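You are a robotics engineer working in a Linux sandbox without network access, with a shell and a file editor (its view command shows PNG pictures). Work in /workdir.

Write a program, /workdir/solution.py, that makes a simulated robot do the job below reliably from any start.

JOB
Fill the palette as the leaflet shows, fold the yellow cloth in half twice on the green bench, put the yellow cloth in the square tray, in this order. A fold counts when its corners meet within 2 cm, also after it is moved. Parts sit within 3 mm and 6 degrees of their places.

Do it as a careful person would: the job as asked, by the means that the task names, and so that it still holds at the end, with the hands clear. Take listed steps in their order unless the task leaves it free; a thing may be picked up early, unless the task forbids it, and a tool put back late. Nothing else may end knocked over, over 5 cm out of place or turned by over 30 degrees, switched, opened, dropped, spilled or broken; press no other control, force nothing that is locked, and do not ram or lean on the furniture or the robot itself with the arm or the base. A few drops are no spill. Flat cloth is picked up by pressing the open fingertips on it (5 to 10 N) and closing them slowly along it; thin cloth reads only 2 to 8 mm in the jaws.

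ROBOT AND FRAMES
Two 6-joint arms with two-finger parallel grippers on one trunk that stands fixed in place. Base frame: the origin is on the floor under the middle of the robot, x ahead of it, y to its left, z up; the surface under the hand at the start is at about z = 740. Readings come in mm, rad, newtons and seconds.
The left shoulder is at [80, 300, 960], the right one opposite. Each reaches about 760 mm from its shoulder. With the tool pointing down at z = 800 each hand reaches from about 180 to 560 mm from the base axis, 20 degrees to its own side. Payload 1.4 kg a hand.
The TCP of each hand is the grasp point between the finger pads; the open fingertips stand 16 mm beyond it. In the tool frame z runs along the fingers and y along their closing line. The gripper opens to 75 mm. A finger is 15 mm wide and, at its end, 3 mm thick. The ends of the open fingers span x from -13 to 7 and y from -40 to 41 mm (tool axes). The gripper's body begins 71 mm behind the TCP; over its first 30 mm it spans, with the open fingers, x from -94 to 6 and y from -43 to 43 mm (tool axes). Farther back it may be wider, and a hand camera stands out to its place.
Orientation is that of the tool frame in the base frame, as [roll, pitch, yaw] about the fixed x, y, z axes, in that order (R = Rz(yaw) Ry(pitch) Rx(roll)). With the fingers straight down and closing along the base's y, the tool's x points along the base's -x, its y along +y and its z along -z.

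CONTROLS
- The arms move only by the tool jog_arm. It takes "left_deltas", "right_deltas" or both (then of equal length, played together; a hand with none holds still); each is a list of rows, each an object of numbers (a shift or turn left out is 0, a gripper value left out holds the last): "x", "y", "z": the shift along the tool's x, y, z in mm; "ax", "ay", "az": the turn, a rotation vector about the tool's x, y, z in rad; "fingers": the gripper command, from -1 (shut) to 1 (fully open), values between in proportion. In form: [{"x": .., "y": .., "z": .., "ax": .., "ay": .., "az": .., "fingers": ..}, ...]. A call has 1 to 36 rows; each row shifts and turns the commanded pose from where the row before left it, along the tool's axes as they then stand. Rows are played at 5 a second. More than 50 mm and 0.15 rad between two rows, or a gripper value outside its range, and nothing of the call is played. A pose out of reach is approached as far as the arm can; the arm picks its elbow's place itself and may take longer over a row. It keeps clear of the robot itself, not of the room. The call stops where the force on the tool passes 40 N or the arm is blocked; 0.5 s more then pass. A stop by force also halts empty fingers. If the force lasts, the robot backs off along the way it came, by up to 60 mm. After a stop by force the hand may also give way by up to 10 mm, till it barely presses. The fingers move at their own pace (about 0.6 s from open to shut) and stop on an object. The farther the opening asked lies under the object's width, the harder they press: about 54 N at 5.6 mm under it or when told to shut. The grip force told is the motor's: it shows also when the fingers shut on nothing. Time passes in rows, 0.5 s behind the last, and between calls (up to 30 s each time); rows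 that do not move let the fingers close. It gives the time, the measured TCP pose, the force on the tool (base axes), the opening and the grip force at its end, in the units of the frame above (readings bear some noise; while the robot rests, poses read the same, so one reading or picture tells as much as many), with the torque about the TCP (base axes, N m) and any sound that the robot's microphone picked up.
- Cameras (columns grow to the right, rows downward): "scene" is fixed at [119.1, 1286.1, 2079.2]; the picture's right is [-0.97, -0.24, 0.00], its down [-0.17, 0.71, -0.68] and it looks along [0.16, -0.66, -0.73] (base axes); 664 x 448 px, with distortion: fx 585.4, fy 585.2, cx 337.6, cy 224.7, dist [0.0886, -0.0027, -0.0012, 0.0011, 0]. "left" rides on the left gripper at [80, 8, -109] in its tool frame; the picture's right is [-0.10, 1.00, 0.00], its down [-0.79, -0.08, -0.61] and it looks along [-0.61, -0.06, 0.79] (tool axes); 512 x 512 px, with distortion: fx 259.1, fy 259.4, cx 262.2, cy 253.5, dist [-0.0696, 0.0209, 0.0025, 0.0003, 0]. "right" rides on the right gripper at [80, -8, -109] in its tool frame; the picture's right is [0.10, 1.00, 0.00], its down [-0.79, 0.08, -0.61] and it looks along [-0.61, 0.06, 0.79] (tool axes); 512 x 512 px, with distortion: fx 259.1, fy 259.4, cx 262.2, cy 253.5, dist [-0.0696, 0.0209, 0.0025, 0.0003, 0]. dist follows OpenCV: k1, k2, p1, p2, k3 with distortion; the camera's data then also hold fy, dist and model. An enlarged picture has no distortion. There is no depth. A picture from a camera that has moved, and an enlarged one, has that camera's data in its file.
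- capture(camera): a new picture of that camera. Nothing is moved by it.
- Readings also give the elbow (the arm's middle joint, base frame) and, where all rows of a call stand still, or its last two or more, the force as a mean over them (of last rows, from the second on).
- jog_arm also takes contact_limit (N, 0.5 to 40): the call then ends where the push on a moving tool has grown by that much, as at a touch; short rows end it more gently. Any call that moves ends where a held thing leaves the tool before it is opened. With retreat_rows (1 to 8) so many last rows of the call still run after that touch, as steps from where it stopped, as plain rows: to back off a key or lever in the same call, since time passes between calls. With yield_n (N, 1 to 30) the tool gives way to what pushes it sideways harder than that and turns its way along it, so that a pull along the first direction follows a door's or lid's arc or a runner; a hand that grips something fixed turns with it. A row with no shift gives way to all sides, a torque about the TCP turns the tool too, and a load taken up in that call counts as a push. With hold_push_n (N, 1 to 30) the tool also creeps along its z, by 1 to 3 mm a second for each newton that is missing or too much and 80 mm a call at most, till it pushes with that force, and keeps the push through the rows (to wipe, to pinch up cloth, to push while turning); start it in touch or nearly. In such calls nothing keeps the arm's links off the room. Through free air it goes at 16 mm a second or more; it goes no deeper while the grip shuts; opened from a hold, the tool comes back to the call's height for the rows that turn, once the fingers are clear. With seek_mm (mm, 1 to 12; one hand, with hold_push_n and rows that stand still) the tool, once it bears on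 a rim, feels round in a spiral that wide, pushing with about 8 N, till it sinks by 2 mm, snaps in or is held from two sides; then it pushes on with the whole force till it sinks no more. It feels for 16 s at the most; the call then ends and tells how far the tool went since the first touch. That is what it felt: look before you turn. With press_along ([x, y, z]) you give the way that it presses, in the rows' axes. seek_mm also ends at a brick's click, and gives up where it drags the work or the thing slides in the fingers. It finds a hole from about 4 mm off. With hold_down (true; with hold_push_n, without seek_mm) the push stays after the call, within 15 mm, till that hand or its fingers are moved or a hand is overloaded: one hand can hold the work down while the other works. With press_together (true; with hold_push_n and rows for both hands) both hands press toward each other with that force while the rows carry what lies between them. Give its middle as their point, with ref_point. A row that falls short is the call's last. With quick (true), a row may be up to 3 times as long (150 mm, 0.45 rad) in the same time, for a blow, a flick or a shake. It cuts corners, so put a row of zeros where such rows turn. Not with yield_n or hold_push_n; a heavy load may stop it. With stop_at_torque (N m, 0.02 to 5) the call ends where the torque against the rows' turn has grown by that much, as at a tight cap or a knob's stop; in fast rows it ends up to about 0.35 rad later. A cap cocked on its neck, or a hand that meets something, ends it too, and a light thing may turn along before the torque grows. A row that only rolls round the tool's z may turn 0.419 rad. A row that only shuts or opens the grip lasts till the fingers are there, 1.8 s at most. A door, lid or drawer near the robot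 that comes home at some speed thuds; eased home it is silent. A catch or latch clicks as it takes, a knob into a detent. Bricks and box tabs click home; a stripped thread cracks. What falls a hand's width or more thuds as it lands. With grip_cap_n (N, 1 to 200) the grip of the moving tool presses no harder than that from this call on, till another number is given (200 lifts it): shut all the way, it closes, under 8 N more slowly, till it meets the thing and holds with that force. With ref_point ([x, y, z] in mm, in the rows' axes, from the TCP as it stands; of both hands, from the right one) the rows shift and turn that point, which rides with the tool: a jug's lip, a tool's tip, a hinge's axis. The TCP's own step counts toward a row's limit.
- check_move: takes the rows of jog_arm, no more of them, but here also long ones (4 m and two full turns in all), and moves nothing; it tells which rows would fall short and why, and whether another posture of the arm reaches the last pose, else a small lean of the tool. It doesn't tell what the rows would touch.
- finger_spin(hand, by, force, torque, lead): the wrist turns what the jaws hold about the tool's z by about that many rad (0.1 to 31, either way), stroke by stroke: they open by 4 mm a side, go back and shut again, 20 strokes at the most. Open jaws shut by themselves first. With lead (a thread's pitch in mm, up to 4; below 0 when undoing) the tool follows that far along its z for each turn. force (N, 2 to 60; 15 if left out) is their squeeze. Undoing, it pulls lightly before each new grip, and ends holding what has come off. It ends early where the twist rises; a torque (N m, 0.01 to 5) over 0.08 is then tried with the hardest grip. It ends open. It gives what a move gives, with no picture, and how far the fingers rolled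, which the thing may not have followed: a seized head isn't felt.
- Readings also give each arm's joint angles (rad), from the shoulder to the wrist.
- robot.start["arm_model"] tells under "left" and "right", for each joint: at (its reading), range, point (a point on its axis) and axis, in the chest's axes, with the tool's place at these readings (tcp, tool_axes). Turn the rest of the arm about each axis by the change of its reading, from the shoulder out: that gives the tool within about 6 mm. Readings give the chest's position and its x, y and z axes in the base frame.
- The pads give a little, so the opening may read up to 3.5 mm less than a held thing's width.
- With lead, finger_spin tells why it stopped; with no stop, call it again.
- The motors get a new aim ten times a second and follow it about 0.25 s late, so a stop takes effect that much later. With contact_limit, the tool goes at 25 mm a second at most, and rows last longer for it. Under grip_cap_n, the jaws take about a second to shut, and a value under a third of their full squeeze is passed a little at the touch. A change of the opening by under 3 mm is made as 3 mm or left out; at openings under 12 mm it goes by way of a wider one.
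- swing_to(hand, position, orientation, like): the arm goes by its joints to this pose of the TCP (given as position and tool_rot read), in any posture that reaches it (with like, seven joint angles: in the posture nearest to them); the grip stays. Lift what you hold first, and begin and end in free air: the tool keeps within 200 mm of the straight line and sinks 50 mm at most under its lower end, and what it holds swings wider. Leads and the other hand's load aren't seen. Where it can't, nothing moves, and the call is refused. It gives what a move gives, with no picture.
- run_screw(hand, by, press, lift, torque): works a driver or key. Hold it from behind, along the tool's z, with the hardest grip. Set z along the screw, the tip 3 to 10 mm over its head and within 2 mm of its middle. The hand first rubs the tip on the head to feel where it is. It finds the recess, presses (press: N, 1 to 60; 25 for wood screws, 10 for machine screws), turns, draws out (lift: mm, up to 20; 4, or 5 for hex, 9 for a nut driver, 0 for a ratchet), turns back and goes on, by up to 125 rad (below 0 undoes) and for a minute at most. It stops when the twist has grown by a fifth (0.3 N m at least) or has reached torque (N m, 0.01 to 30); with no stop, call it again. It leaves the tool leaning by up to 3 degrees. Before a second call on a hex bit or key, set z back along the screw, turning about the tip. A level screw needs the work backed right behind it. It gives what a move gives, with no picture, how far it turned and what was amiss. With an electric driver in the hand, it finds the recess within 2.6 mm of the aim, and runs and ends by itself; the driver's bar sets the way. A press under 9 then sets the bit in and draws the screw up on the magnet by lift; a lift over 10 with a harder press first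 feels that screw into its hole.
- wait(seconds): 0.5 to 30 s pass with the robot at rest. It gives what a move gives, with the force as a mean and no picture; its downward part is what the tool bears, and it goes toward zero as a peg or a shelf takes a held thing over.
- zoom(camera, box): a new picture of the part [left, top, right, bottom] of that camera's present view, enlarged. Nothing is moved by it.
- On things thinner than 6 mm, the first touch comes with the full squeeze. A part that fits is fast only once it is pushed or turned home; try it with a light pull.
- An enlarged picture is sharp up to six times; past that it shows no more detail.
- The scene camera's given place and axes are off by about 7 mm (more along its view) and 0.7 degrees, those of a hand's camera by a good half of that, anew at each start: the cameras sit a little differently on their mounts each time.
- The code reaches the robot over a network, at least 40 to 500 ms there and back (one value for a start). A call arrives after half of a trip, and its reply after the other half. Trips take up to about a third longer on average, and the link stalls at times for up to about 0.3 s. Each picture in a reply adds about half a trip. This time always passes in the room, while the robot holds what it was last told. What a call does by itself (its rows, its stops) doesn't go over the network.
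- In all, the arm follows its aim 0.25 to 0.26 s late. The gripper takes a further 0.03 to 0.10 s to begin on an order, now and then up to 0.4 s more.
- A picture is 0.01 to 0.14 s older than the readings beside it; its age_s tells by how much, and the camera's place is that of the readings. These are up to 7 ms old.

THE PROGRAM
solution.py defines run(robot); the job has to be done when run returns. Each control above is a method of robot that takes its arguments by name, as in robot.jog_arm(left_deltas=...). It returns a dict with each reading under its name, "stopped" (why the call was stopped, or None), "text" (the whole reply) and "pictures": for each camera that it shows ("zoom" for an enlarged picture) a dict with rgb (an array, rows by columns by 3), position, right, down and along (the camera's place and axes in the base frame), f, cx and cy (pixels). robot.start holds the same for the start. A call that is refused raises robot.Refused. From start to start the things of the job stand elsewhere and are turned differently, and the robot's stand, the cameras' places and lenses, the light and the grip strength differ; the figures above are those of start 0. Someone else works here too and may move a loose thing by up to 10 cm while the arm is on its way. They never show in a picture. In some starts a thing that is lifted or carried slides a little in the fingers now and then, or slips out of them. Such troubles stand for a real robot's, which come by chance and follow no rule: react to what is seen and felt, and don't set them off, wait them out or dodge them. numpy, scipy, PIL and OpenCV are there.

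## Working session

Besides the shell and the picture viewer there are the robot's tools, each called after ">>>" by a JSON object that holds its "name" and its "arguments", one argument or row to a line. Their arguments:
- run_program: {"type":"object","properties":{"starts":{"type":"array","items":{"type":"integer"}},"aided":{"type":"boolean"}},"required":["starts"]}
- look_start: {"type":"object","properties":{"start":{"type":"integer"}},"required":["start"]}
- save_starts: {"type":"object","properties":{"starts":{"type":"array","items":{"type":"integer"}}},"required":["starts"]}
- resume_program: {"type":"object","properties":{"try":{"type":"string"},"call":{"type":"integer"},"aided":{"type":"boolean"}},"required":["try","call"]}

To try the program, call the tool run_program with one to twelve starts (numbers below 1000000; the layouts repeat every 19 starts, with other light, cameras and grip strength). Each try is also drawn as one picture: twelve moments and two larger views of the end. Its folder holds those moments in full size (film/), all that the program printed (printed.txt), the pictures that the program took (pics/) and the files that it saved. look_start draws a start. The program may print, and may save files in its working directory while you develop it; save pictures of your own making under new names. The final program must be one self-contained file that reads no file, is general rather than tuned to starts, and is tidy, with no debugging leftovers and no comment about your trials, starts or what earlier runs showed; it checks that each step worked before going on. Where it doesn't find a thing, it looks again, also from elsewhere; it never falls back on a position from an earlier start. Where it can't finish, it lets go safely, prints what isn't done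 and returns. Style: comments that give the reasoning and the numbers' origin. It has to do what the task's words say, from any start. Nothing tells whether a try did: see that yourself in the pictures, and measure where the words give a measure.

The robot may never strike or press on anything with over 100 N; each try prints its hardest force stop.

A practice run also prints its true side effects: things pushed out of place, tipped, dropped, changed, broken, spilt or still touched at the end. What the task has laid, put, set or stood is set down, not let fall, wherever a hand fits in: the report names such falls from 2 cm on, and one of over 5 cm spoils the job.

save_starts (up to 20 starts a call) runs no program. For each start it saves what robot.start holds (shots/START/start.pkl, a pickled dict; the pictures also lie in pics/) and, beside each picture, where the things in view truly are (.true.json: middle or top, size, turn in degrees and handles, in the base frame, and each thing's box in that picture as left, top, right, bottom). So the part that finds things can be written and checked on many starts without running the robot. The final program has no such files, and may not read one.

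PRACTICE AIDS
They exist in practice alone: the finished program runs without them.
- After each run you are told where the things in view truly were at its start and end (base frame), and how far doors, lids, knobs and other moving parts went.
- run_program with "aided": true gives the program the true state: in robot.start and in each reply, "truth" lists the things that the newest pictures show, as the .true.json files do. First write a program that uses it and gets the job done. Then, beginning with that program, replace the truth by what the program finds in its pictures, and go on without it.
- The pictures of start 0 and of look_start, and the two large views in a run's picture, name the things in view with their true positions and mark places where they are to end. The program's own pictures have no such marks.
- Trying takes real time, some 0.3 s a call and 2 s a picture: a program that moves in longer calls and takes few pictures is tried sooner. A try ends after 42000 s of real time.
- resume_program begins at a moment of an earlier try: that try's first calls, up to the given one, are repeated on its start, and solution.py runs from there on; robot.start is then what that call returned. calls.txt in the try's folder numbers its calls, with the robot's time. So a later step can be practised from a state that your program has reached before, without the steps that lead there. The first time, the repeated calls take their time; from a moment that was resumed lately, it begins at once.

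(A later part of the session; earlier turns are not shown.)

```bash
cd /workdir; sed -n 236,492p src/70_fold.py
```

```text
    def span(self):
        return norm(tips_of(self.rig.left.pose) - tips_of(self.rig.right.pose))

    def offset(self):
        """How far the middle of the held edge lies to the left of the point midway between the hands."""
        return sum(arm.side * hold.aside for arm, hold in self.holds.items()) / 2

    def holding(self, arm, tips, along=0.0):
        """A hand's pose with the cloth between it and the other one; the held edge is square to the heading `along`."""
        for more, out in EASINGS:
            T = on_tips(tips, rot_y(-out) @ hand_down(along - arm.side * np.pi / 2, max(self.holds[arm].lean, 0.1) + more))
            if self.bench.allows(arm, T, BENCH + 38, 0.05, 0) and extents(arm, T)[len(PARTINGS) // 2] + arm.side * self.line < -17:
                return T
        raise Disturbed("the cloth's place is out of reach")

    def carry(self, half, *stations, step=25, **options):
        """Both hands go through stations (x, height over the bench), `half` to each side of the line."""
        self.rig.move_both({arm: [self.holding(arm, np.array([x, self.line + arm.side * half, BENCH + up])) for x, up in stations]
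                            for arm in self.rig.arms}, step=step, loaded=True, **options)
        if min(arm.width for arm in self.rig.arms) < 0.3:
            raise Disturbed("the cloth slipped out of a hand")

    def hang(self, x):
        """Lifts the cloth clear of the bench and draws its held edge out; gives half the distance between the hands."""
        rig, holds = self.rig, self.holds.values()
        self.line, self.spot, self.missed = self.place[1] - self.offset(), self.place, []
        # Between two flat corners the edge's length is known, and it needn't be pulled taut.
        most = SIDE / 2 + (3 - np.mean([hold.aside for hold in holds])) * all(hold.end.flat for hold in holds)
        half = np.clip(self.span() / 2 - 8, 80, most)
        middle = np.mean([tips_of(arm.pose) for arm in rig.arms], axis=0)
        rig.move_both({arm: [above(arm, BENCH + 70, arm.pose)] for arm in rig.arms}, step=25)
        self.carry(half, (np.clip(middle[0], 330, 430), 190), (x, SIDE + 5), step=35)
        return self.stretch(half, most, x)

    def stretch(self, half, most, x):
        """Takes the hands apart till the cloth between them is taut, or till half of their distance is `most`."""
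        # The joints give about 1.5 mm a newton, so hands that stay 5 mm behind pull with some 3 N.
        while half - self.span() / 2 < 5.5 and half < most:
            step = min(13, most - half)
            half += step
            self.line -= step * (half > SIDE / 2)  # more than a side is drawn out away from the palette
            self.carry(half, (x, SIDE + 5))
        report('  hang'); note('  half', round(self.span() / 2), round(most), [round(h.aside) for h in self.holds.values()])  #dev
        return min(half, self.span() / 2 + 1)

    # ---- spreading

    def swing(self, half, hem, way, *stations):
        """Swings the hanging cloth down away from the robot (way 1) or toward it, so that it trails out flat behind x = hem."""
        self.carry(half, (hem - way * 30, 310), step=35)
        self.rig.wait(0.5)
        # A hem that touches down steeply or slowly may roll under.
        self.carry(half, *[(hem + way * along, up) for along, up in ((60, 275), *stations)], step=45, quick=True)

    def lay_out(self, half, way):
        """Lays all of the hanging cloth down, and lets go; a far hem is kept within easy reach."""
        hem = self.place[0] - SIDE / 2 if way > 0 else min(self.place[0] + SIDE / 2, 565)
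        self.swing(half, hem, way, (190, 150), (250, 65))
        self.carry(half, (hem + way * 280, 30), step=30)
        report('  laid')  #dev
        self.used = [tips_of(arm.pose) for arm in self.rig.arms]
        self.let_go(self.rig.arms)

    def peel(self, arm, length):
        """Draws the held near corner up and outward, till the edge that showed as `length` has unrolled; takes its other corner."""
        rig, other, start = self.rig, self.rig.other(arm), at_height(tips_of(arm.pose), BENCH)
        out = np.clip(2 * (SIDE - length) - 55, 50, 170)  # a fold rolls half as far as its upper layer goes

        def draw(*stations):
            rig.move(arm, *[arm.within_reach(on_tips(start + [x, arm.side * y, up], hand_down(-arm.side * 1.27, lean)))
                            for x, y, up, lean in stations], step=25)

        draw((10, 0, 70, 0.15))
        for out in (out, min(out + 50, 195)):
            # The last step lets the end of the edge sink back onto the bench.
            draw((35, out, 185, 0.3), (35, out + 40, 115, 0.35))
            guess = at_height(tips_of(arm.pose), BENCH) - [45, arm.side * 200, 0]
            rig.move(other, leaning(other, guess + [50, other.side * 60, 130], 0.0), opening=JAW)
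            tips = [tip for tip in tips_in(rig.look(other, guess, 280)) if norm(tip.point - guess) < 110 and tip.inward @ level(arm.side * np.pi / 4) > 0.5]
            report('  peeled'); note('   guess', guess, [(tip.point, round(tip.doubt, 1)) for tip in tips], 'log', len(LOG) - 1); scene_at(rig, guess + [120, 0, 0], 550)  #dev
            tip = min(tips, key=lambda tip: tip.doubt, default=None)
            # An edge that hangs out in full ends 205 to 235 mm from the hand.
            if tip and (tip.doubt < 1.2 or norm(tip.point - tips_of(arm.pose)) > 205):
                break
        if tip:
            # The holding hand leans away, to make room for the other one.
            rig.move(arm, arm.within_reach(on_tips(tips_of(arm.pose), hand_down(-arm.side * 1.27, 0.6))), step=25)
        if tip is None or not self.take({other: Hold(End(at_height(tip.point, BENCH), tip.inward, 1, tip.doubt < 1.2), arm.side * np.pi / 4)}):
            raise Disturbed("no second corner comes out of the cloth")

    def take_edge(self):
        """If the cloth lies about open, takes its near edge or else its far one by the corners; gives the way to lay it, or None."""
        rig, frame = self.rig, self.cloth.frame()
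        if self.cloth.area < 0.58 * SIDE ** 2:
            return None

        def corners_at(*points):
            corners = {arm: self.cloth.corner_near(point, 55) for arm, point in zip(rig.arms, points)}
            corners = {arm: corner for arm, corner in corners.items() if corner and corner.doubt < 3 and self.is_fresh(corner.point)}
            return corners, corners[rig.right].point - corners[rig.left].point if len(corners) == 2 else unit(points[1] - points[0]) * 250

        def hold(arm, corner, inward, way):
            return Hold(End(corner.point, inward, 1, True, corner.height), way * arm.side * np.pi / 4)

        def take_both(corners, line, way):
            return self.take({arm: hold(arm, corner, level(heading(line) - way * (np.pi / 2 - arm.side * np.pi / 4)), way) for arm, corner in corners.items()})

        (near, line), (far, far_line) = corners_at(frame[3], frame[0]), corners_at(frame[2], frame[1])
        if abs(norm(line) - SIDE) < 20 and take_both(near, line, -1):
            return -1
        # Hung from its far corners, the cloth drops what is turned under at its near ones. The two means take turns.
        self.far_next = not self.far_next
        if self.far_next and norm(far_line) > 255 and take_both(far, far_line, 1):
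            return 1
        # One side is rolled under or pleated. The end of that fold looks like a corner, but stands higher and grips thicker.
        for arm in sorted(near, key=lambda arm: near[arm].height + 2 * near[arm].doubt):
            rig.move(rig.other(arm), above(rig.other(arm)), parked(rig.other(arm)))
            if self.take({arm: hold(arm, near[arm], near[arm].inward, -1)}):
                if arm.width < ONE_LAYER:
                    self.peel(arm, norm(line))
                    return -1
                self.let_go([arm])
        return None

    def spread(self):
        """Hangs the cloth up by two ends. If they are clean corners it is folded, else laid out."""
        self.rounds += 1
        way = self.take_edge() or next((way for holds, way in self.pairs()[:8] if self.take(holds)), None)
        if way is None:
            return self.fetch()
        clean = way < 0 and all(hold.end.flat and arm.width < ONE_LAYER for arm, hold in self.holds.items())
        x = self.hem if clean else self.place[0] - 100 * way
        half = self.hang(x)
        # An edge that falls short of its length has a pleat in one of the grips.
        if clean and half + np.mean([hold.aside for hold in self.holds.values()]) > SIDE / 2 - 10 and self.fold_once(half):
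            return
        # Opposite corners are laid more than a side apart, so that they aren't taken together again.
        self.lay_out(self.stretch(half, SIDE / 2 + 14, x), way)

    def take_top(self, arm, near, thickest):
        """Pinches the upper layers a little inside the outline, near a place; too many of them are let go again at first."""
        rig, cloth = self.rig, self.cloth
        depth = depth_inside(cloth.mask, cloth.grid.cell)[cloth.mask]
        for inside, opening, force, most in ((32, 32, 6, thickest), (42, 40, 8, thickest), (27, 32, 5, thickest), (48, 50, 9, JAW)):
            site = min(cloth.points[depth > min(inside, depth.max() - 5)], key=lambda point: norm(point - near))
            site = at_height(site, TRAY_FLOOR if self.out_from_tray(site) < 0 else BENCH)
            hold = Hold(End(site, level(-arm.side * 0.9), 0), aside=0)
            grips = self.grips_for({arm: hold})
            if grips is None:
                continue
            rig.move(arm, above(arm, BENCH + 80), above(arm, BENCH + 80, grips[arm]), opening=opening)
            pinch(rig, arm, grips[arm], opening, force)
            rig.play({arm: [above(arm, BENCH + 35, arm.pose)]}, step=12)
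            note('  TOP', arm.name, site, 'w', arm.width, 'lean', round(np.arccos(-grips[arm][2, 2]), 2), round(yaw_of(grips[arm]), 2), 'held', np.round(sorted(apply(inverse(arm.pose), own()), key=norm)).tolist(), 'log', len(LOG) - 1)  #dev
            if 1.2 < arm.width < most:
                self.holds[arm], self.folded = hold, False
                return site
            self.let_go([arm])
        raise Disturbed("the jaws don't catch the cloth")

    def fetch(self):
        """Lifts the cloth out of the tray, or from where two hands can't get at it, and lays it down across its place."""
        rig, place = self.rig, self.place
        arm = rig.left if self.cloth.middle[1] > place[1] - 60 else rig.right
        side = np.array([0, arm.side, 0])
        rig.move(rig.other(arm), above(rig.other(arm)), parked(rig.other(arm)))
        site = self.take_top(arm, self.cloth.frame()[3], JAW)
        stations = ((site, 200), (place - side * 50 - [70, 0, 0], 380), (place - [50, 0, 0], 250), (place + side * 120, 30))
        rig.move(arm, *[leaning(arm, at_height(point, BENCH + up), yaw_of(arm.pose)) for point, up in stations], step=35)
        self.used, self.missed, self.spot = [], [], place
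        self.let_go([arm])
        report('   trailed'); scene_at(self.rig, self.place + [-50, 0, 60], 600)  #dev

    # ---- the first fold

    def sight_hem(self, guesses, reach):
        """The hem's corners ({arm: point}); None if one isn't there."""
        inward = unit(np.subtract(*guesses.values()))
        corners = {arm: self.sight_corner(arm, guess, inward * arm.side, np.cross(inward, UP), reach) for arm, guess in guesses.items()}
        return None if any(corner is None for corner in corners.values()) else corners

    def over_hem(self, corners, half, *stations, step=20):
        """Both hands take their corners through stations (how far these are short of the hem's corners, height over the bench)."""
        left, right = self.rig.arms
        along = heading(corners[left] - corners[right]) - np.pi / 2
        middle = (corners[left] + corners[right]) / 2
        paths = {arm: [self.holding(arm, at_height(middle, hold.floor) + rot_z(along) @ [short + FLAP, arm.side * half - self.offset() + STAGGER, up], along)
                       for short, up in stations] for arm, hold in self.holds.items()}
        self.rig.move_both(paths, step=step)
        return {arm: path[-1] for arm, path in paths.items()}

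    def lay_hem(self, half):
        """Lays the lower half of the hanging cloth away from the robot, and comes back over it; gives the hem's corners or None."""
        arms, hem = self.rig.arms, self.hem
        self.swing(half, hem, 1, (160, 155))
        self.carry(half, (hem + 215, 100), (hem + 185, 112), (hem + 148, 110), step=24)
        report('  back')  #dev
        corners = self.sight_hem({arm: np.array([hem + 5, self.place[1] + arm.side * SIDE / 2, BENCH]) for arm in arms}, 60)
        if corners is None:
            return None
        line = corners[arms[0]] - corners[arms[1]]
        if abs(norm(line) - SIDE) > 18 or abs(line[0]) > 55:
            note('  bad hem', line)  #dev
            return None
        # Cloth doesn't slide on cloth, so the fold has to roll to its place while the upper half is still in the air.
        self.over_hem(corners, half, (60, 98), (40, 74))
        report('  near')  #dev
        return self.sight_hem(corners, 36) or corners

    def let_unroll(self, poses, way):
        """Lets go of borders with the fingers pointing ahead, so that their loops open before their rims touch down."""
        rig = self.rig
        poses = {arm: pitched(T, -way, 0.6) for arm, T in poses.items()}
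        rig.move_both({arm: [T] for arm, T in poses.items()}, step=12)
        rig.settle(poses, 2, 2)
        report('  over'); note('   tips', [tips_of(arm.pose) for arm in rig.arms], 'floor', [round(self.holds[a].floor) for a in rig.arms])  #dev
        # The hind finger stands while the jaws open.
        poses = {arm: shifted(T, T[:3, 1] * np.sign(T[:3, 1] @ way) * 18) for arm, T in poses.items()}
        rig.move_both({arm: [T] for arm, T in poses.items()}, step=18, opening=40)
        rig.move_both({arm: [shifted(T, -T[:3, 2] * 30), above(arm, BENCH + 65, shifted(T, -T[:3, 2] * 30))] for arm, T in poses.items()}, step=15)

    def fold_once(self, half):
        """Lays the lower half of the hanging cloth on the bench and the upper half onto it; tells whether it could."""
        rig = self.rig
        TAG[0] = 'fold1'  #dev
        for _ in range(2):
            corners = self.lay_hem(half)
            if corners:
                break
            self.carry(half, (self.hem + 140, 200), (self.hem + 20, SIDE + 20), step=35)
            rig.wait(1.0)
        else:
            return False
        way = unit(corners[rig.left] - corners[rig.right])
        far = np.cross(way, UP)
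        self.let_unroll(self.over_hem(corners, half, (20, 44), (9, 25), (0, 8), step=14), -far)
        report('DROPPED')  #dev
        self.folded, self.rounds, self.spot = True, 0, at_height([self.hem + 75, self.place[1]], BENCH)
        self.tries[0] += 1
        for arm in rig.arms:
            iron(rig, self.bench, arm, corners[arm] - way * arm.side * 23, -far)
        say('fold1')  #dev
        return True

    # ---- checking a fold, and undoing it

    def gap_at(self, arm):
        """How far apart the corners lie that ought to meet at the folded cloth's near corner on a hand's side.

        One picture is taken from outside and one from above. A kink or a stain may pass for a rim in one, so the better counts.
        """
        rig, gaps = self.rig, []
        way, far = self.cloth.axes()
        corner, outward = self.cloth.frame()[3 if arm is rig.left else 0], unit(way * arm.side - far)
        other = rig.other(arm)
        rig.move(other, above(other, BENCH + 130, shifted(other.goal, [0, other.side * max(0, 330 - other.side * other.goal[1, 3]), 0])))
```

```bash
cd /workdir; for s in 19 2 25 28 38 44 47 6 9 21 10 14; do echo "== $s"; grep -E "TROUBLE|  TOP" runs/060_start$s/notes.txt | cut -c1-230; done
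```

```text
== 19
  TOP right [326. 160. 740.] w 0.0 lean 0.28 0.9 held [[4.0, 11.0, 4.0], [2.0, 31.0, 23.0], [7.0, 31.0, 23.0], [2.0, 37.0, 12.0]] log 53
  TOP right [338. 154. 740.] w 3.1 lean 0.28 0.9 held [[8.0, 12.0, 9.0], [5.0, 32.0, 6.0], [4.0, 45.0, 16.0], [7.0, 45.0, 19.0]] log 53
  TOP left [326. 160. 740.] w 2.5 lean 0.42 -0.9 held [[17.0, -17.0, 0.0], [35.0, -21.0, 22.0], [-103.0, -0.0, 48.0], [-132.0, -5.0, 45.0]] log 54
TROUBLE the jaws don't catch the cloth [('advance', 2603), ('g', 2706), ('spread', 2254), ('<genexpr>', 2254), ('take', 2105), ('catch', 2094)]
== 2
  TOP right [334. 184. 740.] w 0.0 lean 0.35 0.9 held [[-10.0, 24.0, 24.0], [-2.0, 27.0, 24.0], [-0.0, 35.0, 25.0], [0.0, 35.0, 27.0]] log 47
  TOP right [344. 176. 740.] w 0.0 lean 0.35 0.9 held [[-23.0, 22.0, 9.0], [-7.0, 38.0, 17.0], [-3.0, 46.0, 22.0], [-3.0, 46.0, 24.0]] log 47
  TOP right [328. 190. 740.] w 0.0 lean 0.35 0.9 held [[-14.0, 30.0, 18.0], [-13.0, 31.0, 23.0], [-9.0, 39.0, 28.0], [-10.0, 39.0, 30.0]] log 47
  TOP right [350. 170. 740.] w 1.9 lean 0.28 0.9 held [[-28.0, 33.0, 9.0], [-13.0, 49.0, 20.0], [-8.0, 58.0, 24.0], [-9.0, 57.0, 26.0]] log 47
  TOP left [334. 184. 740.] w 1.7 lean 0.35 -0.9 held [[16.0, 1.0, -1.0], [39.0, -8.0, 18.0], [39.0, -8.0, 21.0], [-116.0, 17.0, 30.0]] log 48
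  TOP right [326. -66. 740.] w 0.0 lean 0.0 0.9 held [[37.0, 19.0, 23.0], [44.0, 20.0, 29.0], [-199.0, 194.0, 27.0], [-202.0, 200.0, 31.0]] log 67
  TOP right [336. -58. 740.] w 2.7 lean 0.0 0.9 held [[47.0, 25.0, 15.0], [62.0, 20.0, 18.0], [-177.0, 193.0, 22.0], [-179.0, 198.0, 26.0]] log 67
  TOP left [330. 180. 740.] w 2.1 lean 0.28 -0.9 held [[28.0, -13.0, 4.0], [48.0, -19.0, 29.0], [-167.0, -195.0, 76.0], [-177.0, -207.0, 83.0]] log 67
TROUBLE the cloth isn't where it was [('advance', 2603), ('g', 2706), ('spread', 2254), ('<genexpr>', 2254), ('take', 2105), ('catch', 2074)]
TROUBLE the cloth isn't where it was [('advance', 2603), ('g', 2706), ('spread', 2254), ('<genexpr>', 2254), ('take', 2105), ('catch', 2074)]
TROUBLE the cloth isn't where it was [('advance', 2603), ('g', 2706), ('spread', 2254), ('<genexpr>', 2254), ('take', 2105), ('catch', 2074)]
  TOP left [530. 168. 740.] w 2.3 lean 0.07 -0.9 held [[65.0, 42.0, 14.0], [-116.0, 5.0, 31.0], [-159.0, -128.0, -0.0], [-249.0, -166.0, 7.0]] log 94
TROUBLE the cloth isn't where it was [('advance', 2603), ('g', 2706), ('spread', 2254), ('<genexpr>', 2254), ('take', 2105), ('catch', 2074)]
TROUBLE the cloth isn't where it was [('advance', 2603), ('g', 2706), ('spread', 2254), ('<genexpr>', 2254), ('take', 2105), ('catch', 2074)]
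== 25
  TOP right [ 342. -208.  745.] w 0.4 lean 0.0 0.9 held [[1.0, 24.0, 28.0], [8.0, 23.0, 28.0], [-9.0, 46.0, 28.0], [-10.0, 46.0, 32.0]] log 76
  TOP right [ 352. -218.  745.] w 2.2 lean 0.0 0.9 held [[1.0, 17.0, 22.0], [0.0, 37.0, 30.0], [-10.0, 57.0, 30.0], [-10.0, 57.0, 32.0]] log 76
  TOP left [ 342. -208.  745.] w 0.0 lean 0.7 -1.2 held [[21.0, -12.0, 10.0], [37.0, -8.0, -8.0], [41.0, -9.0, -4.0], [-110.0, 30.0, 56.0]] log 77
  TOP left [ 352. -218.  745.] w 1.9 lean 0.7 -1.5 held [[13.0, -29.0, 8.0], [46.0, -36.0, -20.0], [49.0, -41.0, -16.0], [-84.0, 44.0, 37.0]] log 77
TROUBLE no second corner comes out of the cloth [('advance', 2603), ('g', 2706), ('spread', 2254), ('take_edge', 2246), ('peel', 2215)]
TROUBLE no second corner comes out of the cloth [('advance', 2603), ('g', 2706), ('spread', 2254), ('take_edge', 2246), ('peel', 2215)]
  TOP right [316. 154. 740.] w 0.0 lean 0.14 0.9 held [[13.0, 32.0, 17.0], [0.0, 34.0, 17.0], [-1.0, 31.0, 26.0], [-3.0, 33.0, 28.0]] log 167
  TOP right [326. 142. 740.] w 1.9 lean 0.14 0.9 held [[-3.0, 42.0, 1.0], [-4.0, 46.0, 13.0], [-3.0, 43.0, 21.0], [-5.0, 45.0, 25.0]] log 167
== 28
  TOP right [324. 170. 740.] w 0.0 lean 0.28 0.9 held [[9.0, 22.0, 18.0], [9.0, 25.0, 16.0], [7.0, 37.0, 23.0], [1.0, 39.0, 23.0]] log 47
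  TOP right [336. 162. 740.] w 0.0 lean 0.28 0.9 held [[11.0, 29.0, 16.0], [15.0, 32.0, 14.0], [10.0, 46.0, 20.0], [4.0, 48.0, 20.0]] log 47
  TOP right [318. 174. 740.] w 1.8 lean 0.28 0.9 held [[10.0, 9.0, 19.0], [8.0, 12.0, 20.0], [4.0, 34.0, 25.0], [-1.0, 35.0, 25.0]] log 47
  TOP left [324. 170. 740.] w 0.0 lean 0.56 -0.9 held [[26.0, 1.0, 12.0], [42.0, 2.0, 11.0], [43.0, 7.0, 9.0], [-108.0, -5.0, 54.0]] log 48
  TOP left [336. 162. 740.] w 2.9 lean 0.63 -1.2 held [[23.0, -13.0, -2.0], [42.0, -14.0, -13.0], [51.0, -22.0, 1.0], [-93.0, 18.0, 51.0]] log 48
TROUBLE no second corner comes out of the cloth [('advance', 2603), ('g', 2706), ('spread', 2254), ('take_edge', 2246), ('peel', 2215)]
  TOP right [ 330. -220.  745.] w 2.0 lean 0.0 0.9 held [[-16.0, 30.0, 25.0], [-3.0, 35.0, 31.0], [-8.0, 38.0, 34.0], [-15.0, 40.0, 29.0]] log 128
  TOP left [ 330. -220.  745.] w 2.0 lean 0.7 -1.5 held [[12.0, -27.0, 14.0], [31.0, -24.0, 3.0], [28.0, -27.0, 8.0], [-91.0, 48.0, 21.0]] log 129
TROUBLE no second corner comes out of the cloth [('advance', 2603), ('g', 2706), ('spread', 2254), ('take_edge', 2246), ('peel', 2215)]
== 38
  TOP right [ 344. -222.  745.] w 0.0 lean 0.0 0.9 held [[-8.0, 35.0, 25.0], [-19.0, 31.0, 33.0], [-19.0, 34.0, 31.0], [-18.0, 37.0, 29.0]] log 80
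  TOP right [ 352. -232.  745.] w 2.0 lean 0.0 0.9 held [[-28.0, 28.0, 23.0], [-26.0, 44.0, 24.0], [-23.0, 42.0, 32.0], [-24.0, 46.0, 30.0]] log 80
  TOP left [ 344. -222.  745.] w 0.0 lean 0.7 -1.2 held [[36.0, -1.0, -11.0], [40.0, -0.0, -5.0], [41.0, -2.0, -8.0], [-104.0, 26.0, 27.0]] log 81
  TOP left [ 352. -232.  745.] w 0.0 lean 0.7 -1.5 held [[40.0, -10.0, -20.0], [44.0, -10.0, -13.0], [44.0, -13.0, -16.0], [-91.0, 45.0, 12.0]] log 81
  TOP left [ 338. -216.  745.] w 0.0 lean 0.7 -1.2 held [[33.0, -2.0, -7.0], [39.0, 8.0, -4.0], [40.0, 8.0, -8.0], [-112.0, 29.0, 35.0]] log 81
  TOP left [ 358. -240.  745.] w 2.2 lean 0.7 -1.8 held [[49.0, -26.0, -18.0], [46.0, -34.0, -22.0], [50.0, -29.0, -21.0], [-72.0, 55.0, -3.0]] log 81
TROUBLE no second corner comes out of the cloth [('advance', 2603), ('g', 2706), ('spread', 2254), ('take_edge', 2246), ('peel', 2215)]
  TOP right [ 344. -230.  745.] w 0.0 lean 0.0 0.9 held [[-7.0, 33.0, 29.0], [-11.0, 31.0, 31.0], [-15.0, 32.0, 31.0], [-17.0, 35.0, 33.0]] log 163
  TOP right [ 354. -242.  745.] w 0.0 lean 0.0 0.9 held [[-12.0, 36.0, 21.0], [-15.0, 33.0, 29.0], [-17.0, 34.0, 28.0], [-19.0, 36.0, 31.0]] log 163
  TOP right [ 340. -224.  745.] w 0.0 lean 0.0 0.9 held [[-12.0, 16.0, 32.0], [-15.0, 15.0, 32.0], [-6.0, 23.0, 31.0], [-17.0, 18.0, 34.0]] log 163
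  TOP right [ 360. -248.  745.] w 2.0 lean 0.0 0.9 held [[-22.0, 30.0, 21.0], [-26.0, 31.0, 23.0], [-18.0, 39.0, 27.0], [-22.0, 42.0, 29.0]] log 163
== 44
  TOP right [ 328. -224.  745.] w 0.0 lean 0.0 0.9 held [[-1.0, 35.0, 29.0], [-17.0, 37.0, 27.0], [-17.0, 36.0, 33.0], [-16.0, 36.0, 34.0]] log 80
  TOP right [ 338. -230.  745.] w 0.0 lean 0.0 0.9 held [[3.0, 38.0, 27.0], [-13.0, 40.0, 25.0], [-12.0, 40.0, 32.0], [-13.0, 40.0, 31.0]] log 80
  TOP right [ 326. -218.  745.] w 1.6 lean 0.0 0.9 held [[-11.0, 12.0, 20.0], [-15.0, 28.0, 28.0], [-12.0, 27.0, 36.0], [-14.0, 27.0, 35.0]] log 80
  TOP left [ 328. -224.  745.] w 2.2 lean 0.63 -1.8 held [[24.0, -18.0, 7.0], [25.0, -18.0, 8.0], [25.0, -18.0, 14.0], [-84.0, 95.0, -2.0]] log 81
TROUBLE the cloth isn't where it was [('advance', 2603), ('g', 2706), ('spread', 2254), ('take_edge', 2239), ('take_both', 2232), ('take', 2105), ('catch', 2074)]
TROUBLE no second corner comes out of the cloth [('advance', 2603), ('g', 2706), ('spread', 2254), ('take_edge', 2246), ('peel', 2215)]
== 47
  TOP right [ 330. -212.  745.] w 0.0 lean 0.0 0.9 held [[-2.0, 32.0, 20.0], [-12.0, 37.0, 30.0], [-13.0, 40.0, 26.0], [-14.0, 36.0, 32.0]] log 74
  TOP right [ 338. -222.  745.] w 0.0 lean 0.0 0.9 held [[-5.0, 38.0, 20.0], [-15.0, 43.0, 30.0], [-15.0, 46.0, 26.0], [-17.0, 42.0, 32.0]] log 74
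  TOP right [ 324. -206.  745.] w 2.1 lean 0.0 0.9 held [[-4.0, 14.0, 18.0], [-15.0, 16.0, 21.0], [-11.0, 25.0, 26.0], [-12.0, 24.0, 28.0]] log 74
  TOP left [ 330. -212.  745.] w 0.0 lean 0.7 -1.5 held [[28.0, -11.0, -2.0], [31.0, -9.0, -0.0], [-91.0, 51.0, 23.0], [-92.0, 50.0, 31.0]] log 75
  TOP left [ 338. -222.  745.] w 0.0 lean 0.7 -1.8 held [[10.0, -20.0, -9.0], [20.0, -21.0, -5.0], [-69.0, 54.0, 5.0], [-70.0, 55.0, 13.0]] log 75
  TOP left [ 324. -206.  745.] w 1.8 lean 0.7 -1.5 held [[24.0, 3.0, 6.0], [28.0, -2.0, 6.0], [-96.0, 52.0, 29.0], [-98.0, 50.0, 37.0]] log 75
TROUBLE the cloth isn't where it was [('advance', 2603), ('g', 2706), ('spread', 2254), ('<genexpr>', 2254), ('take', 2105), ('catch', 2074)]
TROUBLE the cloth isn't where it was [('advance', 2603), ('g', 2706), ('spread', 2254), ('<genexpr>', 2254), ('take', 2105), ('catch', 2074)]
== 6
  TOP right [316. 156. 740.] w 0.0 lean 0.21 0.9 held [[2.0, 28.0, 13.0], [5.0, 32.0, 27.0], [7.0, 33.0, 29.0], [-8.0, 35.0, 32.0]] log 53
  TOP right [328. 148. 740.] w 0.0 lean 0.21 0.9 held [[1.0, 23.0, 4.0], [3.0, 31.0, 22.0], [5.0, 34.0, 23.0], [-9.0, 36.0, 25.0]] log 53
  TOP right [312. 164. 740.] w 0.0 lean 0.21 0.9 held [[7.0, 25.0, 15.0], [3.0, 23.0, 28.0], [4.0, 22.0, 30.0], [-9.0, 26.0, 33.0]] log 53
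  TOP right [334. 144. 740.] w 1.9 lean 0.21 0.9 held [[1.0, 37.0, 12.0], [1.0, 41.0, 21.0], [2.0, 42.0, 23.0], [-14.0, 43.0, 24.0]] log 53
  TOP left [316. 156. 740.] w 1.9 lean 0.35 -0.9 held [[24.0, -3.0, 0.0], [37.0, -5.0, 29.0], [-101.0, -1.0, 60.0], [-112.0, -13.0, 59.0]] log 54
TROUBLE the cloth isn't where it was [('advance', 2603), ('g', 2706), ('spread', 2254), ('<genexpr>', 2254), ('take', 2105), ('catch', 2074)]
TROUBLE the cloth isn't where it was [('advance', 2603), ('g', 2706), ('spread', 2254), ('<genexpr>', 2254), ('take', 2105), ('catch', 2074)]
  TOP right [324. -66. 740.] w 1.9 lean 0.0 0.9 held [[35.0, 23.0, 18.0], [41.0, -3.0, 24.0], [-206.0, 165.0, 27.0], [-205.0, 184.0, 25.0]] log 112
  TOP left [342. 184. 740.] w 0.0 lean 0.07 -0.9 held [[34.0, -8.0, 34.0], [39.0, -11.0, 34.0], [-173.0, -208.0, 33.0], [-195.0, -210.0, 40.0]] log 112
  TOP left [352. 174. 740.] w 0.0 lean 0.14 -0.9 held [[49.0, -12.0, 26.0], [56.0, -14.0, 28.0], [-154.0, -213.0, 35.0], [-166.0, -215.0, 46.0]] log 112
  TOP left [338. 188. 740.] w 2.1 lean 0.0 -0.9 held [[28.0, -13.0, 38.0], [29.0, -11.0, 38.0], [-172.0, -201.0, 15.0], [-192.0, -206.0, 27.0]] log 112
== 9
  TOP right [ 334. -218.  745.] w 0.0 lean 0.0 0.9 held [[-4.0, 28.0, 17.0], [-0.0, 30.0, 27.0], [-7.0, 41.0, 30.0], [-3.0, 41.0, 32.0]] log 74
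  TOP right [ 344. -228.  745.] w 1.9 lean 0.0 0.9 held [[-9.0, 21.0, 12.0], [-0.0, 37.0, 21.0], [-9.0, 49.0, 25.0], [-5.0, 51.0, 27.0]] log 74
  TOP left [ 334. -218.  745.] w 2.5 lean 0.7 -1.5 held [[17.0, -15.0, 12.0], [26.0, -24.0, 2.0], [27.0, -26.0, 8.0], [-92.0, 70.0, 40.0]] log 75
TROUBLE no second corner comes out of the cloth [('advance', 2603), ('g', 2706), ('spread', 2254), ('take_edge', 2246), ('peel', 2215)]
  TOP right [ 326. -214.  745.] w 0.0 lean 0.0 0.9 held [[-20.0, 16.0, 22.0], [4.0, 33.0, 26.0], [-4.0, 38.0, 33.0], [-8.0, 41.0, 31.0]] log 184
  TOP right [ 336. -222.  745.] w 0.0 lean 0.0 0.9 held [[-18.0, 23.0, 19.0], [7.0, 38.0, 18.0], [-2.0, 44.0, 30.0], [-6.0, 47.0, 28.0]] log 184
  TOP right [ 320. -210.  745.] w 2.2 lean 0.0 0.9 held [[10.0, -0.0, 21.0], [-17.0, 12.0, 23.0], [-3.0, 28.0, 32.0], [-6.0, 30.0, 30.0]] log 184
== 21
  TOP right [ 328. -200.  745.] w 0.0 lean 0.0 0.9 held [[-2.0, 34.0, 27.0], [-9.0, 38.0, 28.0], [-9.0, 38.0, 33.0], [-5.0, 38.0, 34.0]] log 74
  TOP right [ 338. -210.  745.] w 1.6 lean 0.0 0.9 held [[12.0, 38.0, 13.0], [-10.0, 48.0, 26.0], [-11.0, 48.0, 31.0], [-8.0, 48.0, 32.0]] log 74
  TOP left [ 328. -200.  745.] w 2.1 lean 0.7 -1.5 held [[30.0, -11.0, 4.0], [30.0, -14.0, 3.0], [29.0, -15.0, 7.0], [-89.0, 49.0, 74.0]] log 75
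  TOP right [336. 192. 740.] w 1.3 lean 0.35 0.9 held [[14.0, 24.0, 17.0], [26.0, 31.0, 10.0], [22.0, 33.0, 13.0], [-32.0, 33.0, 31.0]] log 117
  TOP left [336. 192. 740.] w 2.1 lean 0.56 -0.9 held [[27.0, -9.0, 16.0], [26.0, -18.0, 25.0], [-103.0, -8.0, 45.0], [-93.0, 2.0, 64.0]] log 118
  TOP right [ 344. -208.  745.] w 1.8 lean 0.0 0.9 held [[-6.0, 32.0, 26.0], [-10.0, 41.0, 25.0], [-7.0, 42.0, 35.0], [-12.0, 42.0, 34.0]] log 175
== 10
TROUBLE a pose is out of reach [('advance', 2603), ('g', 2706), ('spread', 2261), ('g', 2706), ('fold_once', 2362), ('let_unroll', 2346), ('move_both', 312), ('play', 281)]
TROUBLE no second corner comes out of the cloth [('advance', 2603), ('g', 2706), ('spread', 2254), ('take_edge', 2246), ('peel', 2215)]
  TOP right [ 336. -208.  745.] w 0.0 lean 0.0 0.9 held [[3.0, 34.0, 15.0], [12.0, 37.0, 14.0], [0.0, 45.0, 31.0], [-10.0, 48.0, 34.0]] log 138
  TOP right [ 344. -218.  745.] w 0.0 lean 0.0 0.9 held [[0.0, 39.0, 14.0], [12.0, 42.0, 13.0], [-3.0, 49.0, 28.0], [-13.0, 51.0, 31.0]] log 138
  TOP right [ 330. -202.  745.] w 2.4 lean 0.0 0.9 held [[0.0, 14.0, 16.0], [20.0, 27.0, 1.0], [-0.0, 35.0, 26.0], [-9.0, 38.0, 33.0]] log 138
  TOP left [ 336. -208.  745.] w 0.0 lean 0.63 -1.8 held [[17.0, -26.0, 14.0], [25.0, -26.0, 9.0], [-89.0, 74.0, 16.0], [-114.0, 60.0, 30.0]] log 139
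  TOP left [ 344. -218.  745.] w 2.8 lean 0.7 -1.8 held [[19.0, -35.0, 4.0], [29.0, -32.0, -1.0], [-70.0, 53.0, 13.0], [-93.0, 41.0, 33.0]] log 139
== 14
  TOP right [320. -74. 740.] w 0.0 lean 0.0 0.9 held [[33.0, 14.0, 32.0], [47.0, 8.0, 35.0], [-212.0, 175.0, 20.0], [-241.0, 138.0, 28.0]] log 33
  TOP right [330. -66. 740.] w 2.7 lean 0.0 0.9 held [[40.0, 16.0, 27.0], [54.0, 19.0, 30.0], [-208.0, 135.0, 27.0], [-181.0, 173.0, 18.0]] log 33
  TOP left [346. 178. 740.] w 0.0 lean 0.28 -0.9 held [[29.0, -14.0, 20.0], [1.0, 18.0, 37.0], [-161.0, -205.0, 84.0], [-159.0, -219.0, 89.0]] log 33
  TOP left [352. 168. 740.] w 3.4 lean 0.35 -0.9 held [[2.0, -1.0, 10.0], [38.0, -11.0, 8.0], [-143.0, -201.0, 90.0], [-143.0, -215.0, 95.0]] log 33
  TOP left [342. 184. 740.] w 1.9 lean 0.21 -0.9 held [[-12.0, -0.0, 17.0], [29.0, -14.0, 25.0], [-170.0, -203.0, 79.0], [-171.0, -217.0, 83.0]] log 33
  TOP right [336. -58. 740.] w 1.9 lean 0.0 0.9 held [[27.0, -5.0, -12.0], [46.0, 14.0, 33.0], [-195.0, 202.0, 24.0], [-197.0, 200.0, 29.0]] log 51
  TOP left [336. 196. 740.] w 0.0 lean 0.07 -0.9 held [[40.0, -18.0, 23.0], [39.0, -12.0, 28.0], [-211.0, -182.0, 9.0], [-194.0, -207.0, 52.0]] log 51
  TOP left [346. 186. 740.] w 3.0 lean 0.21 -0.9 held [[50.0, -21.0, 6.0], [56.0, -11.0, 21.0], [-189.0, -179.0, 35.0], [-156.0, -204.0, 74.0]] log 51
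TROUBLE no second corner comes out of the cloth [('advance', 2603), ('g', 2706), ('spread', 2254), ('take_edge', 2246), ('peel', 2215)]
```

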